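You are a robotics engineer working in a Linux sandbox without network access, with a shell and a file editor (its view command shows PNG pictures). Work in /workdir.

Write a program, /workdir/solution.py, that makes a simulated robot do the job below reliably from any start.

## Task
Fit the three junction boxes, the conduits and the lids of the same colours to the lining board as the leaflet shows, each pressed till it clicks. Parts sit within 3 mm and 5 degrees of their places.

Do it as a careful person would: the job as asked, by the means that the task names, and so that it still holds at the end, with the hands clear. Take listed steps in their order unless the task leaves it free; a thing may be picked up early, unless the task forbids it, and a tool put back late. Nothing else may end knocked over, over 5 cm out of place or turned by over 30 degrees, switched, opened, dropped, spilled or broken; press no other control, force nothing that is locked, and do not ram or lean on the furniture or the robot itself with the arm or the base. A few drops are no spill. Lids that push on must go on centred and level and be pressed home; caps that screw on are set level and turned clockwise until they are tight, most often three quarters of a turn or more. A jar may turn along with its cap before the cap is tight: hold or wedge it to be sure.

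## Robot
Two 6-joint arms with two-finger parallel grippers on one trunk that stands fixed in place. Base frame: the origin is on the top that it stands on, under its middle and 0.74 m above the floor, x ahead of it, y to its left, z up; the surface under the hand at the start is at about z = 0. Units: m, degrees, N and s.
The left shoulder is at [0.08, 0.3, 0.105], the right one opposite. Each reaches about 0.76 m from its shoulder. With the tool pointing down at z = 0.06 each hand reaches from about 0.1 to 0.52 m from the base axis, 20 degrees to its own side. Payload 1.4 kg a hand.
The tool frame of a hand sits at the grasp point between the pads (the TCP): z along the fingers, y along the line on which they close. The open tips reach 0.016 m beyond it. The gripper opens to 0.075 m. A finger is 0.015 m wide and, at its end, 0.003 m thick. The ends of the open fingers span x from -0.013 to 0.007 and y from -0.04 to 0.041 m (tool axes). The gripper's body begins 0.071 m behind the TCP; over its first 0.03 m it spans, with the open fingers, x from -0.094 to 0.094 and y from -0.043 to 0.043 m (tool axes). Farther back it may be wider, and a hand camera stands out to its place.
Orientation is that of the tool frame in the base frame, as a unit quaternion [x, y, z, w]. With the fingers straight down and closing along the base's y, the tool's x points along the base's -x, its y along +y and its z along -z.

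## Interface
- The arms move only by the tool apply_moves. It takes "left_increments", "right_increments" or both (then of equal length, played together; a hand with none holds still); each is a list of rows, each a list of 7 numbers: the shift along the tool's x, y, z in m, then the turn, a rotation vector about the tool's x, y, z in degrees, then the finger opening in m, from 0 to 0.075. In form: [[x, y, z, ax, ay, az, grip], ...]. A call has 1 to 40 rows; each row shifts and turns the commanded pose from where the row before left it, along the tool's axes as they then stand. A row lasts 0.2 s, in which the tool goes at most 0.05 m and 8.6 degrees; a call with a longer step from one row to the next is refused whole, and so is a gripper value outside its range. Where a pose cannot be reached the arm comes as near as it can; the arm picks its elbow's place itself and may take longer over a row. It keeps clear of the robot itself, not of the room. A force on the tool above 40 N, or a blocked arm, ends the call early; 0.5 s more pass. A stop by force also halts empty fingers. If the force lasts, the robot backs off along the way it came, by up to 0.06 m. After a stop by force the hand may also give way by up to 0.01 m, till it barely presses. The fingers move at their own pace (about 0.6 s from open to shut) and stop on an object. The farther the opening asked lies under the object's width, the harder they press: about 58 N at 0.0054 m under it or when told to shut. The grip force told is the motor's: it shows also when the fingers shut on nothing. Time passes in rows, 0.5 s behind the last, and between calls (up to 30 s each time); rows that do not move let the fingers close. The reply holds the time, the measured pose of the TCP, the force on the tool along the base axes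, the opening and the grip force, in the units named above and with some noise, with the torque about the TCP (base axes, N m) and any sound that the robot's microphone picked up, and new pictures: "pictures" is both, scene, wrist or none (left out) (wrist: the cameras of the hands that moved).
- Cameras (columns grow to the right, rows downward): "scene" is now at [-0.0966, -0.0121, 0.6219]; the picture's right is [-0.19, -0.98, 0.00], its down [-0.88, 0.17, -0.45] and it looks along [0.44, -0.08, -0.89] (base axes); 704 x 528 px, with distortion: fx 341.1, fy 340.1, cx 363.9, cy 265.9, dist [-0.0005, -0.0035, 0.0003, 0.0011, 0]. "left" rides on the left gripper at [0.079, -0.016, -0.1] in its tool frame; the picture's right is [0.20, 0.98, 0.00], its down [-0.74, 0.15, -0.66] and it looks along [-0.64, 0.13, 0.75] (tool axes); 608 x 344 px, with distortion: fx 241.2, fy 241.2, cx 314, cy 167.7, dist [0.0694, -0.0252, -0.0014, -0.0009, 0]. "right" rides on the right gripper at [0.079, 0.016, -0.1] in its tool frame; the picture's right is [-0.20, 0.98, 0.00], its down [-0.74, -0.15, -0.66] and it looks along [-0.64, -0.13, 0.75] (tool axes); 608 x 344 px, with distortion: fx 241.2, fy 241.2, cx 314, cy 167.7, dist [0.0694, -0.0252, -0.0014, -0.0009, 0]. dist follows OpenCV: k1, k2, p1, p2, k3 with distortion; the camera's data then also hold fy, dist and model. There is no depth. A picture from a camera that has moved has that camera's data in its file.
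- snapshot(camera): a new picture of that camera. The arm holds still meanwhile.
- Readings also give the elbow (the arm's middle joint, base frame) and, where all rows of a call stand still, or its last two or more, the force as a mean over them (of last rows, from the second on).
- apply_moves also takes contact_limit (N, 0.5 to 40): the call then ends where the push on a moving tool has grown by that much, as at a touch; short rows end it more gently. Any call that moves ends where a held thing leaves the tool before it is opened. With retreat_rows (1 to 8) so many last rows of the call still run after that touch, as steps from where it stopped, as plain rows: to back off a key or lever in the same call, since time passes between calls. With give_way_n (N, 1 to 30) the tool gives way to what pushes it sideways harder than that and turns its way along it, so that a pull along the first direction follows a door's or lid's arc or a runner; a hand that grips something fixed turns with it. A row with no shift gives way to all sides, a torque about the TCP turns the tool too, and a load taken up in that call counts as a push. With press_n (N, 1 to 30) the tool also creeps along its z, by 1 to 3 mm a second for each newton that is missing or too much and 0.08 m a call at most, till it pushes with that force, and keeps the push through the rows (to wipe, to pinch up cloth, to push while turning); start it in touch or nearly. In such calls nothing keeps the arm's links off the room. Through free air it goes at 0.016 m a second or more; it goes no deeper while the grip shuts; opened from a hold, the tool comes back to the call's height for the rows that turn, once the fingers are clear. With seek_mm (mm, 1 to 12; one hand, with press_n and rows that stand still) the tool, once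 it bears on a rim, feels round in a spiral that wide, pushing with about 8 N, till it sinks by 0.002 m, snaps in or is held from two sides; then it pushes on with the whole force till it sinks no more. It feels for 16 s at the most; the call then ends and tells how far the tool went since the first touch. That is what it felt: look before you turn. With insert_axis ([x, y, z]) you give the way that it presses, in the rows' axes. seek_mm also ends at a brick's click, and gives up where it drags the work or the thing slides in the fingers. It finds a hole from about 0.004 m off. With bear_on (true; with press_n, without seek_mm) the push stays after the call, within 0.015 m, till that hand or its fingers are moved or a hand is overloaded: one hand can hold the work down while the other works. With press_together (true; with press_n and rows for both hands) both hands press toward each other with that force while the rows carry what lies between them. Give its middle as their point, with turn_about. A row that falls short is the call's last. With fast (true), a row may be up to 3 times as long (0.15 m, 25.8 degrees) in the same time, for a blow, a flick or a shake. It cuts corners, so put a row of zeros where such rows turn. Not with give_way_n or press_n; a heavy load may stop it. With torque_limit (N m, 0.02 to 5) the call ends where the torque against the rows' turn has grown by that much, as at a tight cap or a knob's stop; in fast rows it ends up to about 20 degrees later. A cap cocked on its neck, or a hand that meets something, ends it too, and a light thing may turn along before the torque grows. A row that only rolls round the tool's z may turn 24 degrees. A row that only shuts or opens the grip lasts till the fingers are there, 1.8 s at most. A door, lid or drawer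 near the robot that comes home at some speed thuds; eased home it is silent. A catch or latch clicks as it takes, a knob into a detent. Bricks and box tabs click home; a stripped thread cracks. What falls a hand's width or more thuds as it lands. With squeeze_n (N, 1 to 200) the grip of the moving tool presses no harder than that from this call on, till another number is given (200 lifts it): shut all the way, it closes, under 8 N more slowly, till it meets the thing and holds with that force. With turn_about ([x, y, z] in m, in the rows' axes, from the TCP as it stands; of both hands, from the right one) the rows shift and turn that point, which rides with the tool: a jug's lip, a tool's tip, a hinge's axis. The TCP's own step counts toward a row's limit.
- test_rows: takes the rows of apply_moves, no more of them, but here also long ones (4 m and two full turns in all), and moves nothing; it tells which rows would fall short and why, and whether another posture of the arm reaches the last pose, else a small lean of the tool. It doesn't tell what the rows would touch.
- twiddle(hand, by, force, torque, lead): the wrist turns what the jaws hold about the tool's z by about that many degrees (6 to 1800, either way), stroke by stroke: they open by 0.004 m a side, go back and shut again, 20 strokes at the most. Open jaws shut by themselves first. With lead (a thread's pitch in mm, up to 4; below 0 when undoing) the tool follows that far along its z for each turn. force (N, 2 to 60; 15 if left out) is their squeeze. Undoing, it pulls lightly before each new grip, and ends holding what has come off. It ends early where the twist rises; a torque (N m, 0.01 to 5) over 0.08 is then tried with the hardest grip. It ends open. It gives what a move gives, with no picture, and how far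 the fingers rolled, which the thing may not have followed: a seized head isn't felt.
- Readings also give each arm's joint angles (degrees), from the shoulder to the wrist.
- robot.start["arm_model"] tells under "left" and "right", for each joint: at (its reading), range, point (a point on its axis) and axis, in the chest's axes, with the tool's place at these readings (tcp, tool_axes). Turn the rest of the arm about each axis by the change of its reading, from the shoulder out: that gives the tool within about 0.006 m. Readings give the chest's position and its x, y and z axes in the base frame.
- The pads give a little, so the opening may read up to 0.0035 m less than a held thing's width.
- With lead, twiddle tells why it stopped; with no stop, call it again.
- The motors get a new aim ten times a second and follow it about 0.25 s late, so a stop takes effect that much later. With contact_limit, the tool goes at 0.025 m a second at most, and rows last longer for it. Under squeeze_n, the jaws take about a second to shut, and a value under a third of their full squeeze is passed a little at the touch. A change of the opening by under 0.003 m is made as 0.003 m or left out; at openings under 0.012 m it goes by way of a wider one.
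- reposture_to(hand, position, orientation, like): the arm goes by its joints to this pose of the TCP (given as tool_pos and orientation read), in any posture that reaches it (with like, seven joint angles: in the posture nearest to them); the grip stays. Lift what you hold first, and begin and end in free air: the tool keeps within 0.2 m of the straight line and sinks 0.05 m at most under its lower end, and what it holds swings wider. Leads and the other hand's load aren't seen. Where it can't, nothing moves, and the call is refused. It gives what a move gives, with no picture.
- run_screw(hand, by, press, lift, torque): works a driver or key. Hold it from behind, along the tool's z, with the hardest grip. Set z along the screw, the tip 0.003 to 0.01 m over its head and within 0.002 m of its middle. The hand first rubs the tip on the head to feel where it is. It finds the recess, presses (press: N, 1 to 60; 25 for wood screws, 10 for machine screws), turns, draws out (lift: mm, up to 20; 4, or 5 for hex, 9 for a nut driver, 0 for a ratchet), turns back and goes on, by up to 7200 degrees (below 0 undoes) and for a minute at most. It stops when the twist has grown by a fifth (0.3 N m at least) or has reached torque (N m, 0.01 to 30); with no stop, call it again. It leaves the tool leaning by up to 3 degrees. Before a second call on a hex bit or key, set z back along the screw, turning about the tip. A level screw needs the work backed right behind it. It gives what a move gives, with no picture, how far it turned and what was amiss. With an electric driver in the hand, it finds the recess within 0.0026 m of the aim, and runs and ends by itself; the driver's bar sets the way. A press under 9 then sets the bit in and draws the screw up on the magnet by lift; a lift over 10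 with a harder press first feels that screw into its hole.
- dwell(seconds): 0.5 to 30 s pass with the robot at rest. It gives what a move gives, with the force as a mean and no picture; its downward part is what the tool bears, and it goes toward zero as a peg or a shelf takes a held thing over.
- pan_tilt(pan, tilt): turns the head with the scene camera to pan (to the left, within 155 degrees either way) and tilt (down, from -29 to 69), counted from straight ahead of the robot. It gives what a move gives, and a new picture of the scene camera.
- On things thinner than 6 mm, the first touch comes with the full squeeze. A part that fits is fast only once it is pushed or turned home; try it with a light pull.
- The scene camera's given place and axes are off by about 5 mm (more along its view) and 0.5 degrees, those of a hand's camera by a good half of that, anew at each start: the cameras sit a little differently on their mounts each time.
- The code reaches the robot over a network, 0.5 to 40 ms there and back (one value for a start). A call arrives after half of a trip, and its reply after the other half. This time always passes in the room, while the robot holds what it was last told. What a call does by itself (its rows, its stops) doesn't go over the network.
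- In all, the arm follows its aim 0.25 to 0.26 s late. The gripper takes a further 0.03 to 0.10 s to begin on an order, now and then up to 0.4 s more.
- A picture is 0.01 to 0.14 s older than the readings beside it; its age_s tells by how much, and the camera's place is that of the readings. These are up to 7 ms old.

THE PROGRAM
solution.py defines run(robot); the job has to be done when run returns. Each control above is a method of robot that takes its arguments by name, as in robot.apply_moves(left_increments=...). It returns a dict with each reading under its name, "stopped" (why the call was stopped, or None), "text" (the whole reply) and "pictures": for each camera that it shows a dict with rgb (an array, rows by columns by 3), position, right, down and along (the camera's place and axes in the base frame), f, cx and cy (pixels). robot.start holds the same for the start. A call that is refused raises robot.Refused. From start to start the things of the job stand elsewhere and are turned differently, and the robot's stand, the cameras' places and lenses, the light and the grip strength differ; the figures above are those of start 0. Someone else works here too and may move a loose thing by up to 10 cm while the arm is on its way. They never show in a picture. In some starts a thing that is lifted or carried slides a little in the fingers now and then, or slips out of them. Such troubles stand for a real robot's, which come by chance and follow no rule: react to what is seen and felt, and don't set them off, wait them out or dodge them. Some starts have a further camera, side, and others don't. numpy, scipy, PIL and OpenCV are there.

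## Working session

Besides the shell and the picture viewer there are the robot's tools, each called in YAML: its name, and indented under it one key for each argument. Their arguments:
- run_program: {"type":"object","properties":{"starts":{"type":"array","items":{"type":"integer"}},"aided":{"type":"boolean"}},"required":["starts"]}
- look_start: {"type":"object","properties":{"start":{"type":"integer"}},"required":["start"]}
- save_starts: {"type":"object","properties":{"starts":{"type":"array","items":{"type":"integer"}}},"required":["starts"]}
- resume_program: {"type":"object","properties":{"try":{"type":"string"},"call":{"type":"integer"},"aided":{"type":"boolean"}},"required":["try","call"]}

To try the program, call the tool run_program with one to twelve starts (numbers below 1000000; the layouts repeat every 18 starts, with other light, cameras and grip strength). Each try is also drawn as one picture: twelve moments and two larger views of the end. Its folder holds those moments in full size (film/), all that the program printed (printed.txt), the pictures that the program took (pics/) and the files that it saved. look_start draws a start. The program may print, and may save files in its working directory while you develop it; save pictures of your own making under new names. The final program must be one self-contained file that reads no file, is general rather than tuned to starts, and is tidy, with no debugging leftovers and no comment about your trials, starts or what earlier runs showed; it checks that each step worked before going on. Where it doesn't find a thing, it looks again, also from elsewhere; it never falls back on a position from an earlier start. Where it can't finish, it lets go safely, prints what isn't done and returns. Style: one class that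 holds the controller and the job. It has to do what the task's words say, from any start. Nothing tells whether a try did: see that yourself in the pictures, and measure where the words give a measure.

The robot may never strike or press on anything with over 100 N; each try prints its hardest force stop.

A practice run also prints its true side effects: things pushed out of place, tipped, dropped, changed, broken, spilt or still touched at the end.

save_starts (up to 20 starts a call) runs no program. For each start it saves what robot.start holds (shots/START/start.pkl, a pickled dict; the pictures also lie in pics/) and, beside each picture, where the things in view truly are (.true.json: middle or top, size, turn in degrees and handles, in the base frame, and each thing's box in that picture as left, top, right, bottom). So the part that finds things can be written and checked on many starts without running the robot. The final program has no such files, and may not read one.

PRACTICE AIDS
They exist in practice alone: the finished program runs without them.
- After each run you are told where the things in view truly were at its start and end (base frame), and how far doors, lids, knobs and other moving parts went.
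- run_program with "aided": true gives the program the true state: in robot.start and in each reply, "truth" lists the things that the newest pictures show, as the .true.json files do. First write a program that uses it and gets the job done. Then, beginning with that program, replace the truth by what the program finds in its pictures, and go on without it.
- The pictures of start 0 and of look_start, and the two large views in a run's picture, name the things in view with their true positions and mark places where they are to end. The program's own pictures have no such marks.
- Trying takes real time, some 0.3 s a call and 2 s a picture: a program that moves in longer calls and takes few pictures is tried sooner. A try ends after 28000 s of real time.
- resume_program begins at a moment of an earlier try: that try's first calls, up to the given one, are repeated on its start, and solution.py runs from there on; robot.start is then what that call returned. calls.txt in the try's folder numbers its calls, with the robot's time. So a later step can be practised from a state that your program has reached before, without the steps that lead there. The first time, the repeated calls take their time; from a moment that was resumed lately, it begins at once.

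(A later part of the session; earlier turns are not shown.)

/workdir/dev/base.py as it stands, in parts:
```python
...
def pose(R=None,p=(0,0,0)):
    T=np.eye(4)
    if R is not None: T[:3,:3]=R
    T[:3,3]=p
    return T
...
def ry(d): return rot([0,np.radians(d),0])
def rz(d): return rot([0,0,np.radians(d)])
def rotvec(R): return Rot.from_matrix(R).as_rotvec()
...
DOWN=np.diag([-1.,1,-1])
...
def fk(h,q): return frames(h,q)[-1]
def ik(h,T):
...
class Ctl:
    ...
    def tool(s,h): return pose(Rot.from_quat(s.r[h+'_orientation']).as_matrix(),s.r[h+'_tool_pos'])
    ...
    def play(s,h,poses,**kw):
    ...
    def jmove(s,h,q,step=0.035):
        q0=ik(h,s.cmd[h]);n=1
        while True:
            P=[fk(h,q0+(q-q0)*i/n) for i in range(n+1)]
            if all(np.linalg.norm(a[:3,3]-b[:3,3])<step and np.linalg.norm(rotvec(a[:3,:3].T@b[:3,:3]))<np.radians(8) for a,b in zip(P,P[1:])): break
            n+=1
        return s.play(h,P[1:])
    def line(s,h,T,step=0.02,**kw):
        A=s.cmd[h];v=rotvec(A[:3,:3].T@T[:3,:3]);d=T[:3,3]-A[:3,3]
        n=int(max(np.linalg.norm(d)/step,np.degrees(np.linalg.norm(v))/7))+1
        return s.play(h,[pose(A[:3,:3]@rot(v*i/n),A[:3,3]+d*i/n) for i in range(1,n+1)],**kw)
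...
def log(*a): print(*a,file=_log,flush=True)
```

```bash
cd /workdir; ls dev runs; cat dev/base.py
```

```text
dev:
ba.py
base.py
bp.pkl
bp2.pkl
e1.py
e2.py
e3.py
kin0.py
mod.py
mont.py
t1.py
t2.py
t3.py
t4.py
t5.py
t6.py
t7.py
vis.py

runs:
002_start16
003_start16
004_start16
005_start16
006_start16
006_start3
007_start16
import numpy as np, cv2, pickle, time
from scipy.spatial.transform import Rotation as Rot
np.set_printoptions(precision=4,suppress=True,linewidth=170)
SIDE={'left':1.0,'right':-1.0}
def pose(R=None,p=(0,0,0)):
    T=np.eye(4)
    if R is not None: T[:3,:3]=R
    T[:3,3]=p
    return T
def inv(T):
    return pose(T[:3,:3].T,-T[:3,:3].T@T[:3,3])
def rot(v):
    return cv2.Rodrigues(np.asarray(v,float))[0]
def rx(d): return rot([np.radians(d),0,0])
def ry(d): return rot([0,np.radians(d),0])
def rz(d): return rot([0,0,np.radians(d)])
def rotvec(R): return Rot.from_matrix(R).as_rotvec()
def apply(T,P): return np.asarray(P)@T[:3,:3].T+T[:3,3]
DOWN=np.diag([-1.,1,-1])
UP,FORE,BEND=0.264,np.hypot(0.245,0.06),np.degrees(np.arctan2(0.06,0.245))
LO=np.array([-140,-80,8,-82,-80,-112.]);HI=np.array([140,110,168,82,80,112.])
def frames(h,q):
    a,s,e,w,b,c=q
    T=pose(rz(a),(0.06,0.3*SIDE[h],0.105))
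    S=T@pose(ry(s),(0.02,0,0)); E=S@pose(ry(e-90),(0,0,UP)); W=E@pose(ry(w-90),(0.245,0,0.06))
    B=W@pose(rx(b),(0,0,-0.074)); C=B@pose(rz(c))
    return S,E,W,B,C@pose(DOWN,(-0.044,0,-0.1663))
def fk(h,q): return frames(h,q)[-1]
def ik(h,T):
    z=T[:3,2]
    W=apply(T,(-0.044,0,-0.1663))-(0.06,0.3*SIDE[h],0.105)
    a=np.arctan2(W[1],W[0]); er=np.array([np.cos(a),np.sin(a),0]); et=np.array([-er[1],er[0],0])
    b=np.arcsin(np.clip(z@et,-1,1)); out=np.arctan2(z@er,-z[2])
    r=W@er-0.074*np.sin(out)-0.02; u=W[2]+0.074*np.cos(out)
    d=np.hypot(r,u); k=(UP**2+d*d-FORE**2)/(2*UP*d)
    if abs(k)>0.995: return None
    s=np.arctan2(r,u)-np.arccos(k)
    f=np.degrees(np.arctan2(r-UP*np.sin(s),u-UP*np.cos(s)))
    s=np.degrees(s); e=f+BEND-s; w=180-np.degrees(out)-s-e
    M=(rz(np.degrees(a))@ry(-np.degrees(out))@rx(np.degrees(b))).T@T[:3,:3]@DOWN
    return np.array([np.degrees(a),s,e,w,np.degrees(b),np.degrees(np.arctan2(M[1,0],M[0,0]))])
def slack(q): return -99 if q is None else float(np.minimum(q-LO,HI-q).min())
def joints(h,r):
    j=r[h+'_joint angles'];s=SIDE[h]
    return np.array([-s*j[0],j[1],j[3],j[4],s*(j[5]-90),s*j[6]])
def cam_pose(p):
    R=np.array([p['right'],p['down'],p['along']]).T
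    u,_,v=np.linalg.svd(R)
    return pose(u@v,p['position'])
class Ctl:
    def __init__(s,robot):
        s.robot=robot;s.r=robot.start;s.grip={h:0.075 for h in SIDE};s.shots=[]
        s.cmd={h:s.tool(h) for h in SIDE}
    def tool(s,h): return pose(Rot.from_quat(s.r[h+'_orientation']).as_matrix(),s.r[h+'_tool_pos'])
    def q(s,h): return joints(h,s.r)
    def play(s,h,poses,**kw):
        for i in range(0,len(poses),40):
            rows=[]
            for T in poses[i:i+40]:
                D=inv(s.cmd[h])@T;s.cmd[h]=T
                rows.append([*map(float,D[:3,3]),*map(float,np.degrees(rotvec(D[:3,:3]))),s.grip[h]])
            s.r=s.robot.apply_moves(**{h+'_increments':rows},pictures='none',**kw)
            ex={k:v for k,v in s.r.items() if k not in s.robot.start and k!='truth' and 'joints allow' not in k and 'mean' not in k}
            if ex or s.r['stopped']: print('   NOTE',s.r['stopped'],ex)
            if s.r['stopped']: break
        return s.r
    def jmove(s,h,q,step=0.035):
        q0=ik(h,s.cmd[h]);n=1
        while True:
            P=[fk(h,q0+(q-q0)*i/n) for i in range(n+1)]
            if all(np.linalg.norm(a[:3,3]-b[:3,3])<step and np.linalg.norm(rotvec(a[:3,:3].T@b[:3,:3]))<np.radians(8) for a,b in zip(P,P[1:])): break
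            n+=1
        return s.play(h,P[1:])
    def line(s,h,T,step=0.02,**kw):
        A=s.cmd[h];v=rotvec(A[:3,:3].T@T[:3,:3]);d=T[:3,3]-A[:3,3]
        n=int(max(np.linalg.norm(d)/step,np.degrees(np.linalg.norm(v))/7))+1
        return s.play(h,[pose(A[:3,:3]@rot(v*i/n),A[:3,3]+d*i/n) for i in range(1,n+1)],**kw)
    def snap(s,c,tag=''):
        r=s.robot.snapshot(camera=c);p=dict(r['pictures'][c]);p['cam']=c;p['tag']=tag;p['truth']=r.get('truth')
        p['read']={k:v for k,v in s.r.items() if k not in('pictures','truth')};p['cmd']=dict(s.cmd)
        s.shots.append(p);return p
    def save(s): pickle.dump(s.shots,open('shots.pkl','wb'))
def project(p,P):
    """P in camera frame -> pixels"""
    k1,k2,p1,p2,k3=p['dist'];z=np.maximum(P[...,2],1e-3);x=P[...,0]/z;y=P[...,1]/z
    r=np.minimum(x*x+y*y,3.0);g=1+r*(k1+r*(k2+r*k3))
    return np.stack([p['f']*(x*g+2*p1*x*y+p2*(r+2*x*x))+p['cx'],p['fy']*(y*g+p1*(r+2*y*y)+2*p2*x*y)+p['cy']],-1)
def rays(p,uv):
    K=np.array([[p['f'],0,p['cx']],[0,p['fy'],p['cy']],[0,0,1.]])
    n=cv2.undistortPointsIter(np.asarray(uv,float).reshape(-1,1,2),K,np.asarray(p['dist'],float),None,None,(3,20,1e-6)).reshape(-1,2)
    return np.c_[n,np.ones(len(n))]
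def on_plane(p,C,uv,z):
    d=rays(p,uv)@C[:3,:3].T
    return C[:3,3]+d*((z-C[2,3])/d[:,2])[:,None]
def topview(p,C,z,xr,yr,res):
    X,Y=np.meshgrid(np.arange(xr[1],xr[0],-res),np.arange(yr[1],yr[0],-res),indexing='ij')
    uv=project(p,apply(inv(C),np.stack([X,Y,np.full_like(X,z)],-1))).astype(np.float32)
    return cv2.remap(p['rgb'],uv[...,0],uv[...,1],cv2.INTER_CUBIC)
_log=open('log.txt','w')
def log(*a): print(*a,file=_log,flush=True)
```

```bash
cd /workdir; cat dev/vis.py; cat dev/mod.py; cat dev/e3.py
```

```text
from base import *
from scipy.spatial import ConvexHull
ORANGE,BLUE,GREEN,WOOD,DARK,CLIP,PIPE,OTHER=range(8)
def block(x0,x1,y0,y1,z0,z1):
    return np.array([(x,y,z) for x in(x0,x1) for y in(y0,y1) for z in(z0,z1)],float)
def prism(r,z0,z1,n=24):
    a=np.arange(n)*2*np.pi/n
    return np.array([(r*np.cos(t),r*np.sin(t),z) for t in a for z in(z0,z1)])
def build(solids,step=2.5):
    """solids: (corner points in mm, material)"""
    planes,first,owner,mats,V,samples=[],[],[],[],[],[]
    for k,(pts,mat) in enumerate(solids):
        hull=ConvexHull(pts);eq=hull.equations;base=len(V);V+=list(pts)
        uniq=eq[np.unique(eq.round(4)+0.0,axis=0,return_index=True)[1]]
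        first.append(len(planes));planes+=list(uniq);owner+=[k]*len(uniq);mats.append(mat)
        for i,tri in enumerate(hull.simplices):
            for m,j in enumerate(hull.neighbors[i]):
                if j>i and eq[i,:3]@eq[j,:3]<0.9999:
                    a,b=np.delete(tri,m);n=max(1,round(np.linalg.norm(pts[a]-pts[b])/step))
                    samples+=[(base+a,base+b,(s+0.5)/n,k,*eq[i,:3],*eq[j,:3]) for s in range(n)]
    S=np.array(samples);V=np.array(V)/1000;planes=np.array(planes)*[1,1,1,0.001]
    a,b=V[S[:,0].astype(int)],V[S[:,1].astype(int)]
    return dict(planes=planes,first=np.array(first),owner=np.array(owner),mat=np.array(mats),V=V,ia=S[:,0].astype(int),ib=S[:,1].astype(int),f=S[:,2],
        P=a+(b-a)*S[:,2:3],tan=(b-a)/np.linalg.norm(b-a,axis=1)[:,None],solid=S[:,3].astype(int),n1=S[:,4:7],n2=S[:,7:10])
def cast(world,D):
    """world: (model, pose in camera frame); D rays with z=1 -> depth, material, normal, index"""
    N=len(D);depth=np.full(N,9.0);mat=np.full(N,OTHER);normal=np.zeros((N,3));who=np.full(N,-1)
    for k,(m,T) in enumerate(world):
        n=m['planes'][:,:3]@T[:3,:3].T;d=m['planes'][:,3]-n@T[:3,3]
        den=(D@n.T).astype(np.float32);den[den==0]=1e-9;t=(-d).astype(np.float32)/den
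        tin=np.where(den<0,t,np.float32(-9));enter=np.maximum.reduceat(tin,m['first'],axis=1)
        leave=np.minimum.reduceat(np.where(den>0,t,np.float32(9)),m['first'],axis=1)
        enter[(enter>=leave)|(enter<0.005)]=9
        s=enter.argmin(1);z=enter[np.arange(N),s];hit=np.flatnonzero(z<depth)
        face=np.where(m['owner']==s[hit,None],tin[hit],-9).argmax(1)
        depth[hit]=z[hit];mat[hit]=m['mat'][s[hit]];normal[hit]=n[face];who[hit]=k
    return depth,mat,normal,who
def step_fn(x,a,b): return np.clip((x-a)/(b-a),0,1)
def prepare(p):
    if 'maps' in p: return p
    rgb=p['rgb'].astype(np.float32);sm=cv2.GaussianBlur(rgb,(0,0),0.8)
    L=np.log(sm+8);u=L[...,0]-L[...,1];v=L[...,2]-L[...,1]
    grey=(np.hypot(u,v)<0.25)&(sm[...,1]>25)&(sm[...,1]<235)
    for r in (0.15,0.08,0.06):
        u0,v0=np.median(u[grey]),np.median(v[grey]);grey=(np.hypot(u-u0,v-v0)<r)&(sm[...,1]>25)
    u=u-u0;v=v-v0
    maps=np.zeros(u.shape+(8,),np.float32)
    maps[...,ORANGE]=step_fn(u,0.28,0.45)*step_fn(u-v,0.5,0.8)
    maps[...,BLUE]=step_fn(v-u,0.2,0.45)*step_fn(v,0.08,0.2)
    maps[...,GREEN]=step_fn(-u,0.12,0.35)*step_fn(-v,0.05,0.2)
    maps[...,WOOD]=step_fn(u-v,0.08,0.25)*step_fn(u,-0.1,0)*(1-maps[...,ORANGE])
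    maps[...,DARK]=step_fn(-L.mean(2),-np.log(170),-np.log(35))*1.6
    p.update(maps=maps,log=np.log(cv2.GaussianBlur(rgb,(0,0),0.6)+20),u=u,v=v,wb=(u0,v0))
    return p
def sample(img,uv):
    uv=uv.astype(np.float32)
    return cv2.remap(img,uv[...,0],uv[...,1],cv2.INTER_LINEAR,borderMode=cv2.BORDER_REPLICATE)
def visible_edges(p,world,k=0,most=900):
    m,T=world[k];P=apply(T,m['P']);eye=inv(T)[:3,3]-m['P']
    f1,f2=(eye*m['n1']).sum(1)>0,(eye*m['n2']).sum(1)>0
    smooth=(m['n1']*m['n2']).sum(1)>0.9
    uv=project(p,P);H,W=p['rgb'].shape[:2]
    i=np.flatnonzero(np.where(smooth,f1!=f2,f1|f2)&(P[:,2]>0.02)&(uv>3).all(1)&(uv<(W-4,H-4)).all(1)&(np.hypot(P[:,0],P[:,1])<1.7*P[:,2]))
    if len(i)==0: return None
    if len(i)>2*most: i=i[np.linspace(0,len(i)-1,2*most).astype(int)]
    t=project(p,P[i]+1e-4*m['tan'][i]@T[:3,:3].T)-uv[i];t/=np.linalg.norm(t,axis=1)[:,None]+1e-12;n=t@[[0,1],[-1,0]]
    off=np.array([-1.6,-0.05,0.05,1.6])
    z,mat,nor,who=(a.reshape(len(i),4,*a.shape[1:]) for a in cast(world,rays(p,(uv[i,None]+off[:,None]*n[:,None]).reshape(-1,2))))
    dz=z-P[i,2:3]
    seen=(dz[:,1:3].min(1)>-0.0015)&(dz[:,1:3].min(1)<0.002)&((who[:,1]==k)|(who[:,2]==k))
    differ=(mat[:,1]!=mat[:,2])|((nor[:,1]*nor[:,2]).sum(1)<0.8)|(np.abs(dz[:,1]-dz[:,2])>0.004)
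    clean=(mat[:,0]==mat[:,1])&(mat[:,2]==mat[:,3])
    lone=clean&((nor[:,0]*nor[:,1]).sum(1)>0.8)|(mat[:,0]==OTHER)
    keep=seen&differ&clean&((mat[:,1]!=DARK)|(mat[:,2]!=DARK))
    return dict(i=i[keep],uv=uv[i][keep],n=n[keep],t=t[keep],a=mat[keep,0],b=mat[keep,3])
def match(p,e,reach):
    """offset along the normal of the picture's edge for each sample, and its weight"""
    s=np.arange(-reach-2,reach+2.01,0.5)
    uv=e['uv'][:,None]+s[:,None]*e['n'][:,None]
    prof=sum(sample(p['log'],uv+j*e['t'][:,None]) for j in(-1.5,0,1.5))/3
    g=np.linalg.norm(prof[:,5:-3]-prof[:,3:-5],axis=2)
    cls=np.concatenate([sample(np.ascontiguousarray(p['maps'][...,:4]),uv),sample(np.ascontiguousarray(p['maps'][...,4:]),uv)],2);r=np.arange(len(uv))
    A,B=cls[r,:,e['a']],cls[r,:,e['b']]
    same=(e['a']==e['b'])|(np.minimum(e['a'],e['b'])>DARK)
    drop=(A-B)[:,:-8]-(A-B)[:,8:]
    gate=np.where(same[:,None],np.where(e['a'][:,None]<=WOOD,0.5*np.minimum(A[:,:-8],A[:,8:]),0.5),np.clip(drop*1.5,0,1))
    s=s[4:-4];peak=np.zeros_like(g,bool);peak[:,1:-1]=(g[:,1:-1]>=g[:,:-2])&(g[:,1:-1]>g[:,2:])
    q=g/(g+0.08)*gate*peak*np.exp(-0.5*(s/reach)**2)*step_fn(g,0.015,0.04)
    j=np.clip(q.argmax(1),1,len(s)-2);a,b,c=g[r,j-1],g[r,j],g[r,j+1]
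    d=s[j]+0.25*np.clip((a-c)/np.minimum(a-2*b+c,-1e-6),-1,1)
    return d,q[r,j]
def twist(x,T):
    """turn about the object's origin and shift, both in its own axes"""
    return T@pose(rot(x[3:]),x[:3])
def jac(p,T,P,n):
    Q=apply(T,P);u=project(p,Q)
    G=np.stack([((project(p,Q+1e-5*T[:3,a])-u)*n).sum(1)/1e-5 for a in range(3)],1)
    return np.c_[G,np.cross(P,G)],u
def spread(F,mm,deg):
    """covariance of an object's twist when frame F (given in the object) is unsure by mm and deg"""
    A=np.zeros((6,6));A[:3,:3]=A[3:,3:]=F[:3,:3];A[:3,3:]=np.cross(F[:3,3],F[:3,:3].T).T
    s=np.r_[np.ones(3)*mm/1000,np.radians(np.ones(3)*deg)]
    return A@np.diag(s**2)@A.T
def search(p,world,cov,widths=(10,7,5,3),count=1500):
    prepare(p);m,T0=world[0];rng=np.random.default_rng(0);X=rng.multivariate_normal(np.zeros(6),cov,3*count);X[0]=0
    prec=np.linalg.inv(cov);best=X[0];H,W=p['u'].shape
    free=np.ones((H,W),np.float32)
    if len(world)>1:
        g=np.mgrid[0:W:4,0:H:4].T;z=cast(world[1:],rays(p,g.reshape(-1,2)+1.5))[1].reshape(g.shape[:2])
        free=cv2.resize((z!=DARK).astype(np.float32),(W,H))
    for k,wd in enumerate(widths):
        e=visible_edges(p,[(m,twist(best,T0))]+world[1:2]*(k>0))
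        if e is None: break
        ok=np.flatnonzero((e['a']!=e['b'])&(np.minimum(e['a'],e['b'])<=WOOD))
        if len(ok)<10: break
        lo=np.minimum(e['a'],e['b'])[ok];pr=np.where(lo<WOOD,3.0,1.0)
        ok=rng.choice(ok,min(len(ok),250),replace=False,p=pr/pr.sum());lo=np.minimum(e['a'],e['b'])[ok]
        n=e['n'][ok]*np.where(e['a'][ok]==lo,1,-1)[:,None]
        maps=cv2.GaussianBlur(np.ascontiguousarray(p['maps'][...,:4]),(0,0),wd*0.6)
        R=T0[:3,:3]@Rot.from_rotvec(X[:,3:]).as_matrix()
        uv=project(p,(m['P'][e['i'][ok]]@R.transpose(0,2,1)+(X[:,:3]@T0[:3,:3].T+T0[:3,3])[:,None]).astype(np.float32))
        j=np.arange(len(ok));inside=sample(maps,uv-wd*0.7*n)[:,j,lo];outside=sample(maps,uv+wd*0.7*n)[:,j,lo]
        vis=(uv>0).all(2)&(uv<(W,H)).all(2)
        score=((inside-outside)*vis*sample(free,uv)).mean(1)-0.002*((X@prec)*X).sum(1)
        top=X[np.argsort(-score)[:count//30]];best=top[0]
        X=top[rng.integers(len(top),size=count)]+rng.multivariate_normal(np.zeros(6),np.cov(top.T)*0.3+cov*0.002,count);X[0]=best
    return twist(best,T0)
def track(p,world,cov,reaches=(6,4,2.5,2),start=None):
    prepare(p);m,T0=world[0];T=T0 if start is None else start;info=None
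    L=np.linalg.cholesky(np.linalg.inv(cov)).T
    for reach in reaches:
        e=visible_edges(p,[(m,T)]+world[1:])
        if e is None or len(e['i'])<10: return T0,None
        d,w=match(p,e,reach);goal=e['uv']+d[:,None]*e['n'];P=m['P'][e['i']]
        for scale in (reach/2,reach/3.5,max(reach/6,0.5)):
            J,u=jac(p,T,P,e['n']);r=((goal-u)*e['n']).sum(1)
            W=w/(1+(r/scale)**2)**2/(3*scale)**2
            D=inv(T0)@T;x=np.r_[D[:3,3],rotvec(D[:3,:3])]
            Hs=J.T@(J*W[:,None])+L.T@L
            T=twist(np.linalg.solve(Hs,J.T@(W*r)-L.T@L@x),T)
        J,u=jac(p,T,P,e['n']);r=((goal-u)*e['n']).sum(1)
        info=dict(e=e,goal=goal,w=w,r=r,H=Hs,fit=float(np.mean((np.abs(r)<1)&(w>0.1))),n=len(r))
    return T,info
def draw(p,world,k=0,scale=2,info=None,im=None,col=(255,0,255)):
    if im is None: im=cv2.resize(p['rgb'],None,fx=scale,fy=scale,interpolation=cv2.INTER_CUBIC)
    e=visible_edges(p,world,k,most=5000)
    if e is not None:
        for u in e['uv']:
            x,y=np.round((u+0.5)*scale-0.5).astype(int);im[y:y+2,x:x+2]=col
    return im
from vis import *
BP=dict(hx=115,hy=200,t=15,ox=70,oy=130,hole=24,ly=174,lw=6,ll=20,cy=76,cx=26,ce=175,cw=14.5,ci=10.5,ct=7,ch=38,cf=11,cs=31,cl=13.5,ew=184,eh=30,z=35)
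def board_solids(b):
    from types import SimpleNamespace as NS
    b=NS(**b);S=[]
    ox,oy,h=b.ox,b.oy,b.hole
    for x0,x1,y0,y1 in ((-b.hx,-ox-h,-b.hy,b.hy),(ox+h,b.hx,-b.hy,b.hy),(-ox+h,ox-h,-b.hy,b.hy),(-ox-h,-ox+h,-b.hy,-oy-h),(-ox-h,-ox+h,-oy+h,oy-h),(-ox-h,-ox+h,oy+h,b.hy),(ox-h,ox+h,-b.hy,-oy-h),(ox-h,ox+h,-oy+h,b.hy)):
        S.append((block(x0,x1,y0,y1,-b.t,0),WOOD))
    for c,x,y in ((ORANGE,-ox,b.ly),(BLUE,-ox,-b.ly),(GREEN,ox,-b.ly)):
        S.append((block(x-b.ll,x+b.ll,y-b.lw,y+b.lw,0,0.3),c))
    for x,y,a in ((-ox,b.cy,0),(-ox,-b.cy,0),(ox,-b.cy,0),(ox,b.ce,0),(-b.cx,-oy,90),(b.cx,-oy,90)):
        parts=[block(-b.ci,b.ci,-b.ct,b.ct,0,b.cf)]
        for s in(-1,1): parts.append(np.array([(s*u,v,z) for u,z in((b.ci,0),(b.cw,0),(b.cw,b.ch),(b.cl,b.ch),(b.ci,b.cs)) for v in(-b.ct,b.ct)]))
        S+=[(q@rz(a).T+(x,y,0),CLIP) for q in parts]
    S.append((block(ox-b.cw,ox+b.cw,b.ce+b.ct,b.ew+2,0,b.eh),CLIP))
    return S
def finger_solids(gap):
    S=[]
    for s in(-1,1):
        pts=np.array([(-9,0,17),(5,0,17),(-9,4,17),(5,4,17),(9,-1,0),(5,-1,-62),(-75,-1,-62),(8,32,-50),(-60,32,-62)],float)
        pts[:,1]=s*(pts[:,1]+gap*500);S.append((pts,DARK))
    S.append((block(-94,0,-70,70,-130,-58),DARK))
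    return S
BP.update(t=15,hole=24.2,ly=173,cy=75,cx=25,ce=173.5,cw=14.5,ci=10.5,ct=7,ch=34,cf=12.5,cs=29,cl=12.6,ew=183.6,eh=34)
XP=dict(w=28,wi=24,h=43,fw=23,fh=10,fl=3,nw=10.5,nb=12,nc=13,ncz=39,so=17,si=15,sw=5,sh=28)
NOTCH={ORANGE:(-90,),BLUE:(0,90),GREEN:(90,180)}
def box_solids(b,c):
    from types import SimpleNamespace as NS
    b=NS(**b);S=[block(-b.fw,b.fw,-b.fw,b.fw,-b.fh,0),block(-b.w,b.w,-b.w,b.w,0,b.fl)]
    for a in(-90,0,90,180):
        if a in NOTCH[c]:
            parts=[block(b.wi,b.w,-b.nw,b.nw,0,b.nb),block(b.si,b.so,-b.sw,b.sw,0,b.sh)]
            parts+=[np.array([(x,s*y,z) for x in(b.wi,b.w) for y,z in((b.nw,0),(b.w,0),(b.w,b.h),(b.nc,b.h),(b.nw,b.ncz))]) for s in(-1,1)]
        else: parts=[block(b.wi,b.w,-b.w,b.w,0,b.h)]
        S+=[q@rz(a).T for q in parts]
    return [(q,c) for q in S]
LP=dict(w=28,t=3,pw=23,ph=5,r=8,h=23)
def lid_solids(b,c):
    return [(block(-b['w'],b['w'],-b['w'],b['w'],0,b['t']),c),(block(-b['pw'],b['pw'],-b['pw'],b['pw'],-b['ph'],0),c),(prism(b['r'],b['t'],b['h']),c)]
FP=dict(zt=14,f0=3,f1=6,f2=6,f3=6,f4=6,b0=-4,b1=-14,b2=-36,b3=-56,b4=-85,t0=2.5,t1=5,t2=12,t3=21,t4=31,z4=-60,g=0)
def finger_solids(gap,b=FP,body=True):
    S=[];zs=(b['zt'],3,-22,-44,b['z4'])
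    for s in(-1,1):
        ring=[[(x,s*(gap*500+b['g']+y),z) for x,y in((b['f%d'%i],0),(b['f%d'%i],b['t%d'%i]),(b['b%d'%i],0),(b['b%d'%i]*0.7+b['f%d'%i]*0.3,b['t%d'%i]*0.8))] for i,z in enumerate(zs)]
        S+=[(np.array(a+c,float),DARK) for a,c in zip(ring,ring[1:])]
    if body: S.append((block(-96,7,-gap*500-33,gap*500+33,-130,b['z4']),DARK))
    return S
def run(robot):
    c=Ctl(robot);h='right';rng=np.random.default_rng(0)
    T0=pose(rz(20)@ry(-12)@DOWN,(0.3,-0.25,0.13));q0=ik(h,T0)
    c.jmove(h,q0);sg=np.array([1,1,-1,1,1,1]);lag=np.array([.2,.65,.7,.7,.5,.45])
    def trial(name,fn,n=8):
        E=[];Q=[]
        for i in range(n):
            T=T0@pose(rot(rng.normal(size=3)*0.01),rng.normal(size=3)*0.002);q=ik(h,T)
            fn(T,q);D=c.tool(h);E.append(np.r_[(D[:3,3]-T[:3,3])*1000,np.degrees(rotvec(D[:3,:3]@T[:3,:3].T))]);Q.append(ik(h,D)-q)
        log(name,'mean',np.mean(E,0).round(1),'sd',np.std(E,0).round(2),'qm',np.mean(Q,0).round(2),'qsd',np.std(Q,0).round(2))
    up=lambda T,d:pose(None,(0,0,d))@T
    for n in (2,5,15): trial('down%d'%n,lambda T,q:(c.line(h,up(T,0.03)),c.line(h,T,0.0301/n)))
    for amp,n in((2,10),(2,20),(3,8)):
        trial('dither %s %s'%(amp,n),lambda T,q:c.play(h,[fk(h,q+(amp*(1-i/n))*(-1)**i*lag*sg) for i in range(n+1)]))
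    trial('dither hold',lambda T,q:c.play(h,[fk(h,q+a*(-1)**i*lag*sg) for i,a in enumerate([2.5,2.2,2,1.8,1.7,1.6,1.5,1.4,1.3,1.2,1.1,1,0.9,0.8,0])]))
    trial('dither slow',lambda T,q:c.play(h,[fk(h,q+a*(-1)**i*lag*sg) for i,a in enumerate([1.8,1.6,1.4,1.25,1.1,1,0.9,0.8,0]) for k in(0,1)]))
    def lead(T,q,k):
        for i in range(k):
            m=ik(h,c.tool(h));d=q-m;c.play(h,[fk(h,np.where(abs(d)>0.1,q+lag*np.sign(d),m))])
    trial('lead1',lambda T,q:lead(T,q,1));trial('lead3',lambda T,q:lead(T,q,3))
```

View /workdir/start0/pics/000_scene.png

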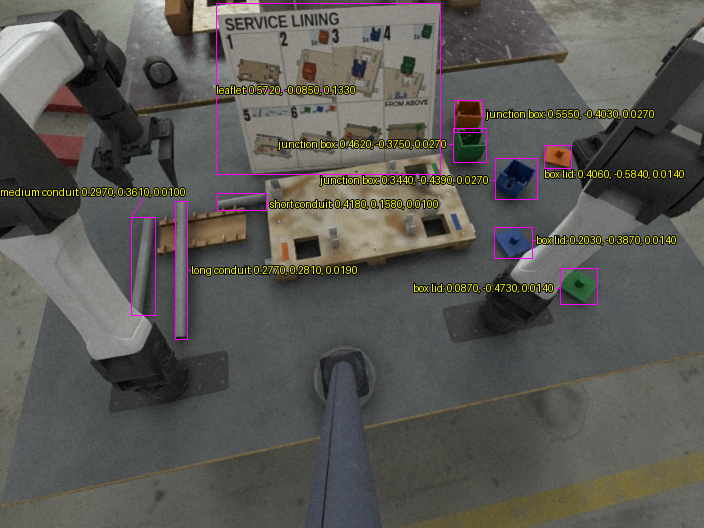

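```bash
cd /workdir; cat runs/007_start16/log.txt; head -30 runs/007_start16/calls.txt | cut -c1-250; cat runs/007_start16/printed.txt | head -20; python3 - <<'E'
import json,glob
for s in range(18):
    t=json.load(open(glob.glob(f'shots/{s}/pics/*scene*.true.json')[0]))
    if s==0: print(json.dumps(t)[:1500])
E
```

```text
down2 mean [-0.6 -0.4  1.   0.   0.4  0. ] sd [0.7  1.   1.57 0.46 0.43 0.21] qm [-0.14  0.23 -0.44  0.6   0.13  0.13] qsd [0.25 0.32 0.16 0.21 0.46 0.28]
down5 mean [-0.5  0.1  0.4 -0.1  0.4 -0.1] sd [0.45 0.76 1.22 0.42 0.29 0.26] qm [ 0.08  0.26 -0.32  0.43 -0.07 -0.13] qsd [0.22 0.36 0.14 0.14 0.43 0.33]
down15 mean [ 1.3  0.8 -2.6  0.   0.3  0. ] sd [0.68 0.79 1.12 0.4  0.31 0.21] qm [ 0.05  0.6   0.06 -0.35  0.08 -0.06] qsd [0.2  0.21 0.22 0.32 0.45 0.25]
dither 2 10 mean [ 1.6  1.7 -6.7  0.1  0.1  0.1] sd [0.34 0.35 0.39 0.05 0.09 0.07] qm [ 0.2   0.45  1.14 -1.54  0.12 -0.14] qsd [0.07 0.06 0.08 0.07 0.07 0.13]
dither 2 20 mean [ 1.5  1.9 -7.1  0.1  0.1  0. ] sd [0.5  0.23 0.25 0.05 0.12 0.1 ] qm [ 0.27  0.46  1.21 -1.6   0.06 -0.25] qsd [0.06 0.09 0.12 0.15 0.06 0.11]
dither 3 8 mean [ 1.7  2.3 -7.4  0.1  0.1  0.1] sd [0.49 0.29 0.35 0.1  0.1  0.12] qm [ 0.35  0.48  1.26 -1.71  0.06 -0.27] qsd [0.07 0.07 0.11 0.1  0.12 0.13]
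dither hold mean [ 2.4  1.8 -7.6  0.1  0.  -0. ] sd [0.58 0.4  0.23 0.08 0.07 0.1 ] qm [ 0.24  0.58  1.22 -1.79  0.01 -0.28] qsd [0.1  0.11 0.1  0.12 0.09 0.11]
dither slow mean [ 2.8  1.7 -7.8  0.  -0.   0.1] sd [0.5  0.32 0.5  0.08 0.12 0.15] qm [ 0.23  0.64  1.21 -1.87 -0.04 -0.17] qsd [0.11 0.08 0.13 0.19 0.1  0.16]
lead1 mean [ 1.   0.6 -5.7  0.   0.4  0. ] sd [1.65 0.87 1.81 0.17 0.39 0.17] qm [ 0.03  0.62  0.75 -0.95  0.09 -0.01] qsd [0.14 0.14 0.35 0.45 0.16 0.16]
lead3 mean [ 2.   0.6 -5.1  0.1 -0.2  0. ] sd [0.59 0.51 1.1  0.1  0.19 0.13] qm [ 0.01  0.24  0.95 -1.4   0.05  0.  ] qsd [0.09 0.14 0.3  0.28 0.1  0.1 ]
1 1.4 s apply_moves
2 2.3 s apply_moves
3 3.2 s apply_moves
4 4.2 s apply_moves
5 5.1 s apply_moves
6 6.0 s apply_moves
7 6.9 s apply_moves
8 7.9 s apply_moves
9 8.8 s apply_moves
10 9.7 s apply_moves
11 10.7 s apply_moves
12 11.6 s apply_moves
13 12.5 s apply_moves
14 13.5 s apply_moves
15 14.4 s apply_moves
16 15.3 s apply_moves
17 16.3 s apply_moves
18 17.2 s apply_moves
19 18.7 s apply_moves
20 19.6 s apply_moves
21 21.2 s apply_moves
22 22.1 s apply_moves
23 23.6 s apply_moves
24 24.6 s apply_moves
25 26.1 s apply_moves
26 27.0 s apply_moves
27 28.6 s apply_moves
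28 29.5 s apply_moves
29 31.0 s apply_moves
30 32.0 s apply_moves
{"time_s": 0.0, "things": [{"name": "junction box", "centre": [0.555, -0.403, 0.027], "size": [0.056, 0.056, 0.053], "yaw": 74.0, "tilt": 0, "foot_top_z": [0.0, 0.053], "box": [454, 100, 482, 132]}, {"name": "box lid", "centre": [0.406, -0.584, 0.014], "size": [0.056, 0.056, 0.028], "yaw": 58.0, "tilt": 0, "foot_top_z": [0.0, 0.028], "box": [544, 145, 571, 168]}, {"name": "junction box", "centre": [0.344, -0.439, 0.027], "size": [0.056, 0.056, 0.053], "yaw": 38.0, "tilt": 0, "foot_top_z": [0.0, 0.053], "box": [495, 158, 537, 199]}, {"name": "box lid", "centre": [0.203, -0.387, 0.014], "size": [0.056, 0.056, 0.028], "yaw": 101.0, "tilt": 0, "foot_top_z": [0.0, 0.028], "box": [494, 227, 532, 258]}, {"name": "junction box", "centre": [0.462, -0.375, 0.027], "size": [0.056, 0.056, 0.053], "yaw": 82.0, "tilt": 0, "foot_top_z": [0.0, 0.053], "box": [453, 128, 486, 162]}, {"name": "box lid", "centre": [0.087, -0.473, 0.014], "size": [0.056, 0.056, 0.028], "yaw": -53.0, "tilt": 0, "foot_top_z": [0.0, 0.028], "box": [560, 268, 597, 304]}, {"name": "long conduit", "centre": [0.277, 0.281, 0.019], "size": [0.292, 0.02, 0.02], "yaw": 180.0, "tilt": 10, "foot_top_z": [-0.002, 0.04], "box": [175, 201, 187, 339]}, {"name": "medium conduit", "centre": [0.297, 0.361, 0.01], "size": [0.224, 0.02, 0.02], "yaw": 178.0, "tilt": 0, "foot_top_z": [0.0, 0.02], "box": [131, 217, 155, 315]}, {"name": "short conduit", "centre": [0.418, 0.158, 0.01], "size": [0.02, 0.104, 0.02], "yaw": -179.0, "tilt": 0
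```

```bash
cd /workdir; cat dev/e1.py; cat dev/ba.py | head -80; cat dev/mont.py
```

```text
CAM={h:pose(np.array([[0.2035*s,0.979,0],[-0.7385,0.153*s,-0.6565],[-0.643,0.134*s,0.7542]]).T,(0.079,-0.016*s,-0.1)) for h,s in SIDE.items()}
HAND=np.array([[0,y,0.016] for y in(-.04,.04)]+[[x,y,z] for x in(-.094,.094) for y in(-.05,.05) for z in(-.071,-.12)])
def view(h,target,dist,az,el,zmin=0.10):
    for d in np.arange(dist-0.03,0.36,0.015):
        for px in ((0,-0.25),(0,-0.45),(0.6,-0.35),(-0.6,-0.35)):
            q=view1(h,target,d,az,el,zmin,px)
            if q is not None: return q
def view1(h,target,dist,az,el,zmin=0.10,px=(0,-0.25)):
    """camera at azimuth az / elevation el from the target"""
    d=np.array([np.cos(np.radians(el))*np.cos(np.radians(az)),np.cos(np.radians(el))*np.sin(np.radians(az)),np.sin(np.radians(el))])
    best=None
    ray=np.array([px[0],px[1],1.]);ray/=np.linalg.norm(ray)
    R0=Rot.align_vectors([-d],[ray])[0].as_matrix()
    for roll in range(0,360,5):
        C=pose(rot(-d*np.radians(roll))@R0,np.array(target)+d*dist);T=C@inv(CAM[h]);u,_,v=np.linalg.svd(T[:3,:3]);T[:3,:3]=u@v
        q=ik(h,T)
        if slack(q)<1: continue
        P=apply(T,HAND)
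        if P[:,2].min()<zmin or P[:,0].max()>0.51 or min(np.hypot(P[:,0],P[:,1]))<0.07: continue
        if min(F[2,3] for F in frames(h,q)[1:4])<0.15: continue
        c=abs(q[5])*0.3+abs(q[4])
        if best is None or c<best[0]: best=(c,q)
    return None if best is None else best[1]
V=[]
for el,az in ((60,180),(80,-90),(45,-120),(55,-60)): V.append(('right',(0.35,-0.08,0.04),0.22,az,el))
for el,az in ((35,-90),(60,180),(85,180)): V.append(('right',(0.41,-0.09,0.04),0.17,az,el))
for el,az in ((35,-110),(85,180)): V.append(('right',(0.29,-0.09,0.04),0.17,az,el))
for el,az in ((70,-150),(85,-90)): V.append(('right',(0.35,0.04,0.04),0.30,az,el))
for el,az in ((20,-70),(35,-20),(50,-90),(80,-90),(50,30)): V.append(('right',(0.163,-0.093,0.03),0.155,az,el,0.065))
for el,az in ((25,-110),(40,180),(80,180)): V.append(('right',(0.289,-0.23,0.02),0.15,az,el,0.05))
for y in (-0.06,0.04): 
    V.append(('right',(0.56,y,0.06),0.2,190,35));V.append(('right',(0.60,y,0.17),0.2,190,25))
for el,az in ((60,180),(80,90),(45,120),(55,60)): V.append(('left',(0.35,0.18,0.04),0.22,az,el))
for el,az in ((35,110),(85,180),(45,180)): V.append(('left',(0.29,0.15,0.04),0.17,az,el))
for el,az in ((40,-120),(85,180),(50,180)): V.append(('left',(0.41,0.22,0.05),0.17,az,el))
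for el,az in ((70,150),(85,90)): V.append(('left',(0.35,0.04,0.04),0.30,az,el))
for y in (0.14,0.22): 
    V.append(('left',(0.56,y,0.06),0.2,170,35));V.append(('left',(0.60,y,0.17),0.2,170,25))
HOME={h:np.array([s*50,-10,95,55,0,0.]) for h,s in SIDE.items()}
def run(robot):
    c=Ctl(robot)
    for h in SIDE: c.jmove(h,HOME[h])
    robot.pan_tilt(pan=0,tilt=60);c.snap('scene')
    last='right'
    for i,v in enumerate(V):
        h=v[0];q=view(*v)
        if q is None: print(i,'none');continue
        if h!=last: c.jmove(last,HOME[last]);last=h
        q0=ik(h,c.cmd[h])
        def low(a,b): return min(apply(fk(h,a+(b-a)*t),HAND)[:,2].min() for t in np.linspace(0.1,0.9,9))
        if low(q0,q)<0.1:
            up=np.array([0,-15,-12,0,0,0.])
            c.jmove(h,np.clip(q0+up,LO,HI));c.jmove(h,np.clip(q+up,LO,HI))
        c.jmove(h,q);p=c.snap(h,str(v))
        print(i,len(c.shots)-1,v,q.round(),(c.q(h)-q).round(1),((c.tool(h)-c.cmd[h])[:3,3]*1000).round(1))
    c.save()
if __name__=='__main__':
    for i,v in enumerate(V):
        q=view(*v);print(i,v,None if q is None else (q.round(),np.linalg.norm((fk(v[0],q)@CAM[v[0]])[:3,3]-v[1]).round(3)))
    print(fk('left',HOME['left']))
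from mod import *
def ba(views,solids,par,free,step=3,reaches=(5,3,2.5,2,2),verbose=True):
    """views: list of dict(p,T,others,cov). refines par and poses"""
    par=dict(par)
    for reach in reaches:
        M=build(solids(par),step)
        def pts(q):
            V=np.vstack([s[0] for s in solids(q)])/1000
            return V[M['ia']]+(V[M['ib']]-V[M['ia']])*M['f'][:,None]
        dP=np.stack([(pts({**par,k:par[k]+0.01})-M['P'])/0.01 for k in free],1)
        A=np.eye(len(free))*0.5;b=np.zeros(len(free))
        for v in views:
            T,info=track(v['p'],[(M,v['T'])]+v['others'],v['cov'],(reach,))
            if info is None: continue
            v['T']=T;v['fit']=info['fit'];e=info['e'];J,u=jac(v['p'],T,M['P'][e['i']],e['n'])
            K=np.einsum('nkc,nc->nk',dP[e['i']],J[:,:3]);r=info['r'];W=info['w']/(1+(r/max(reach/3,0.7))**2)**2
            Hi=np.linalg.inv(J.T@(J*W[:,None])+np.linalg.inv(v['cov'])*4);KJ=K.T@(J*W[:,None])
            A+=K.T@(K*W[:,None])-KJ@Hi@KJ.T;b+=K.T@(W*r)-KJ@Hi@(J.T@(W*r))
        x=np.linalg.solve(A,b);sd=np.sqrt(np.diag(np.linalg.inv(A)))
        for k,d in zip(free,x): par[k]=par[k]+d*1.3
    if verbose: print(', '.join('%s=%.2f(%.2f)'%(k,par[k],s) for k,s in zip(free,sd)))
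    return par
def read_tool(p,h=None):
    h=h or p['cam'];return pose(Rot.from_quat(p['read'][h+'_orientation']).as_matrix(),p['read'][h+'_tool_pos'])
import pickle,sys,cv2,numpy as np
def mont(ims,cols,path,scale=1,labels=None):
    ims=[cv2.resize(i,None,fx=scale,fy=scale,interpolation=cv2.INTER_CUBIC if scale>1 else cv2.INTER_AREA) if scale!=1 else i.copy() for i in ims]
    H=max(i.shape[0] for i in ims);W=max(i.shape[1] for i in ims);rows=-(-len(ims)//cols)
    M=np.zeros((H*rows,W*cols,3),np.uint8)
    for k,i in enumerate(ims):
        i=np.ascontiguousarray(i)
        if labels is not None: cv2.putText(i,str(labels[k]),(4,i.shape[0]-6),0,0.55,(255,255,0),2)
        M[(k//cols)*H:(k//cols)*H+i.shape[0],(k%cols)*W:(k%cols)*W+i.shape[1]]=i
    cv2.imwrite(path,M[:,:,::-1])
if __name__=='__main__':
    S=pickle.load(open(sys.argv[1],'rb'));ids=eval(sys.argv[2])
    mont([S[i]['rgb'] for i in ids],int(sys.argv[3]),'/workdir/view/a.png',float(sys.argv[4]) if len(sys.argv)>4 else 1,list(ids))
```

```bash
cd /workdir; cat > dev/e4.py <<'E'
def run(robot):
    c=Ctl(robot);h='right';rng=np.random.default_rng(0)
    T0=pose(rz(20)@ry(-12)@DOWN,(0.3,-0.25,0.12));q0=ik(h,T0)
    def rep(tag):
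        D=c.tool(h);T=c.cmd[h]
        log(tag,((D[:3,3]-T[:3,3])*1000).round(1),np.degrees(rotvec(D[:3,:3]@T[:3,:3].T)).round(2),(ik(h,D)-ik(h,T)).round(2),(c.q(h)-ik(h,D)).round(2),c.r[h+'_force'],c.r['t'])
    c.jmove(h,q0);rep('arrive')
    sg=np.array([1,1,-1,1,1,1]);lag=np.array([.2,.65,.7,.7,.5,.45])
    def dith():
        q=ik(h,c.cmd[h]);c.play(h,[fk(h,q+(2*(1-i/10))*(-1)**i*lag*sg) for i in range(11)]);rep('dither')
    for i in range(3): c.play(h,[T0]);rep('zero')
    c.r=robot.dwell(seconds=5);rep('dwell')
    dith();dith()
    up=lambda T,d:pose(None,(0,0,d))@T
    for i in range(4):
        c.line(h,up(T0,0.03));rep('up');c.line(h,T0,0.002);rep('down')
    dith()
    for i in range(4):
        c.line(h,up(T0,-0.03));rep('down');c.line(h,T0,0.002);rep('up')
    dith()
    c.line(h,up(T0,0.06));rep('up high');c.line(h,T0);rep('down');dith()
    for i in range(3):
        c.jmove(h,np.array([-100,20,90,50,0,0.]));rep('far');c.jmove(h,q0);rep('back')
    dith()
    c.r=robot.reposture_to(hand=h,position=list(T0[:3,3]),orientation=list(Rot.from_matrix(T0[:3,:3]).as_quat()));rep('reposture');log(c.r['text'])
    dith()
    for i in range(2):
        c.line(h,up(T0,-0.135),0.004,contact_limit=6);rep('contact');log(c.r['text'])
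        c.r=robot.dwell(seconds=1);rep('dwell')
        c.cmd[h]=c.tool(h);dith();
        c.line(h,T0);rep('back');dith()
E
cat dev/base.py dev/e4.py > solution.py
```

```text
(no output)
```

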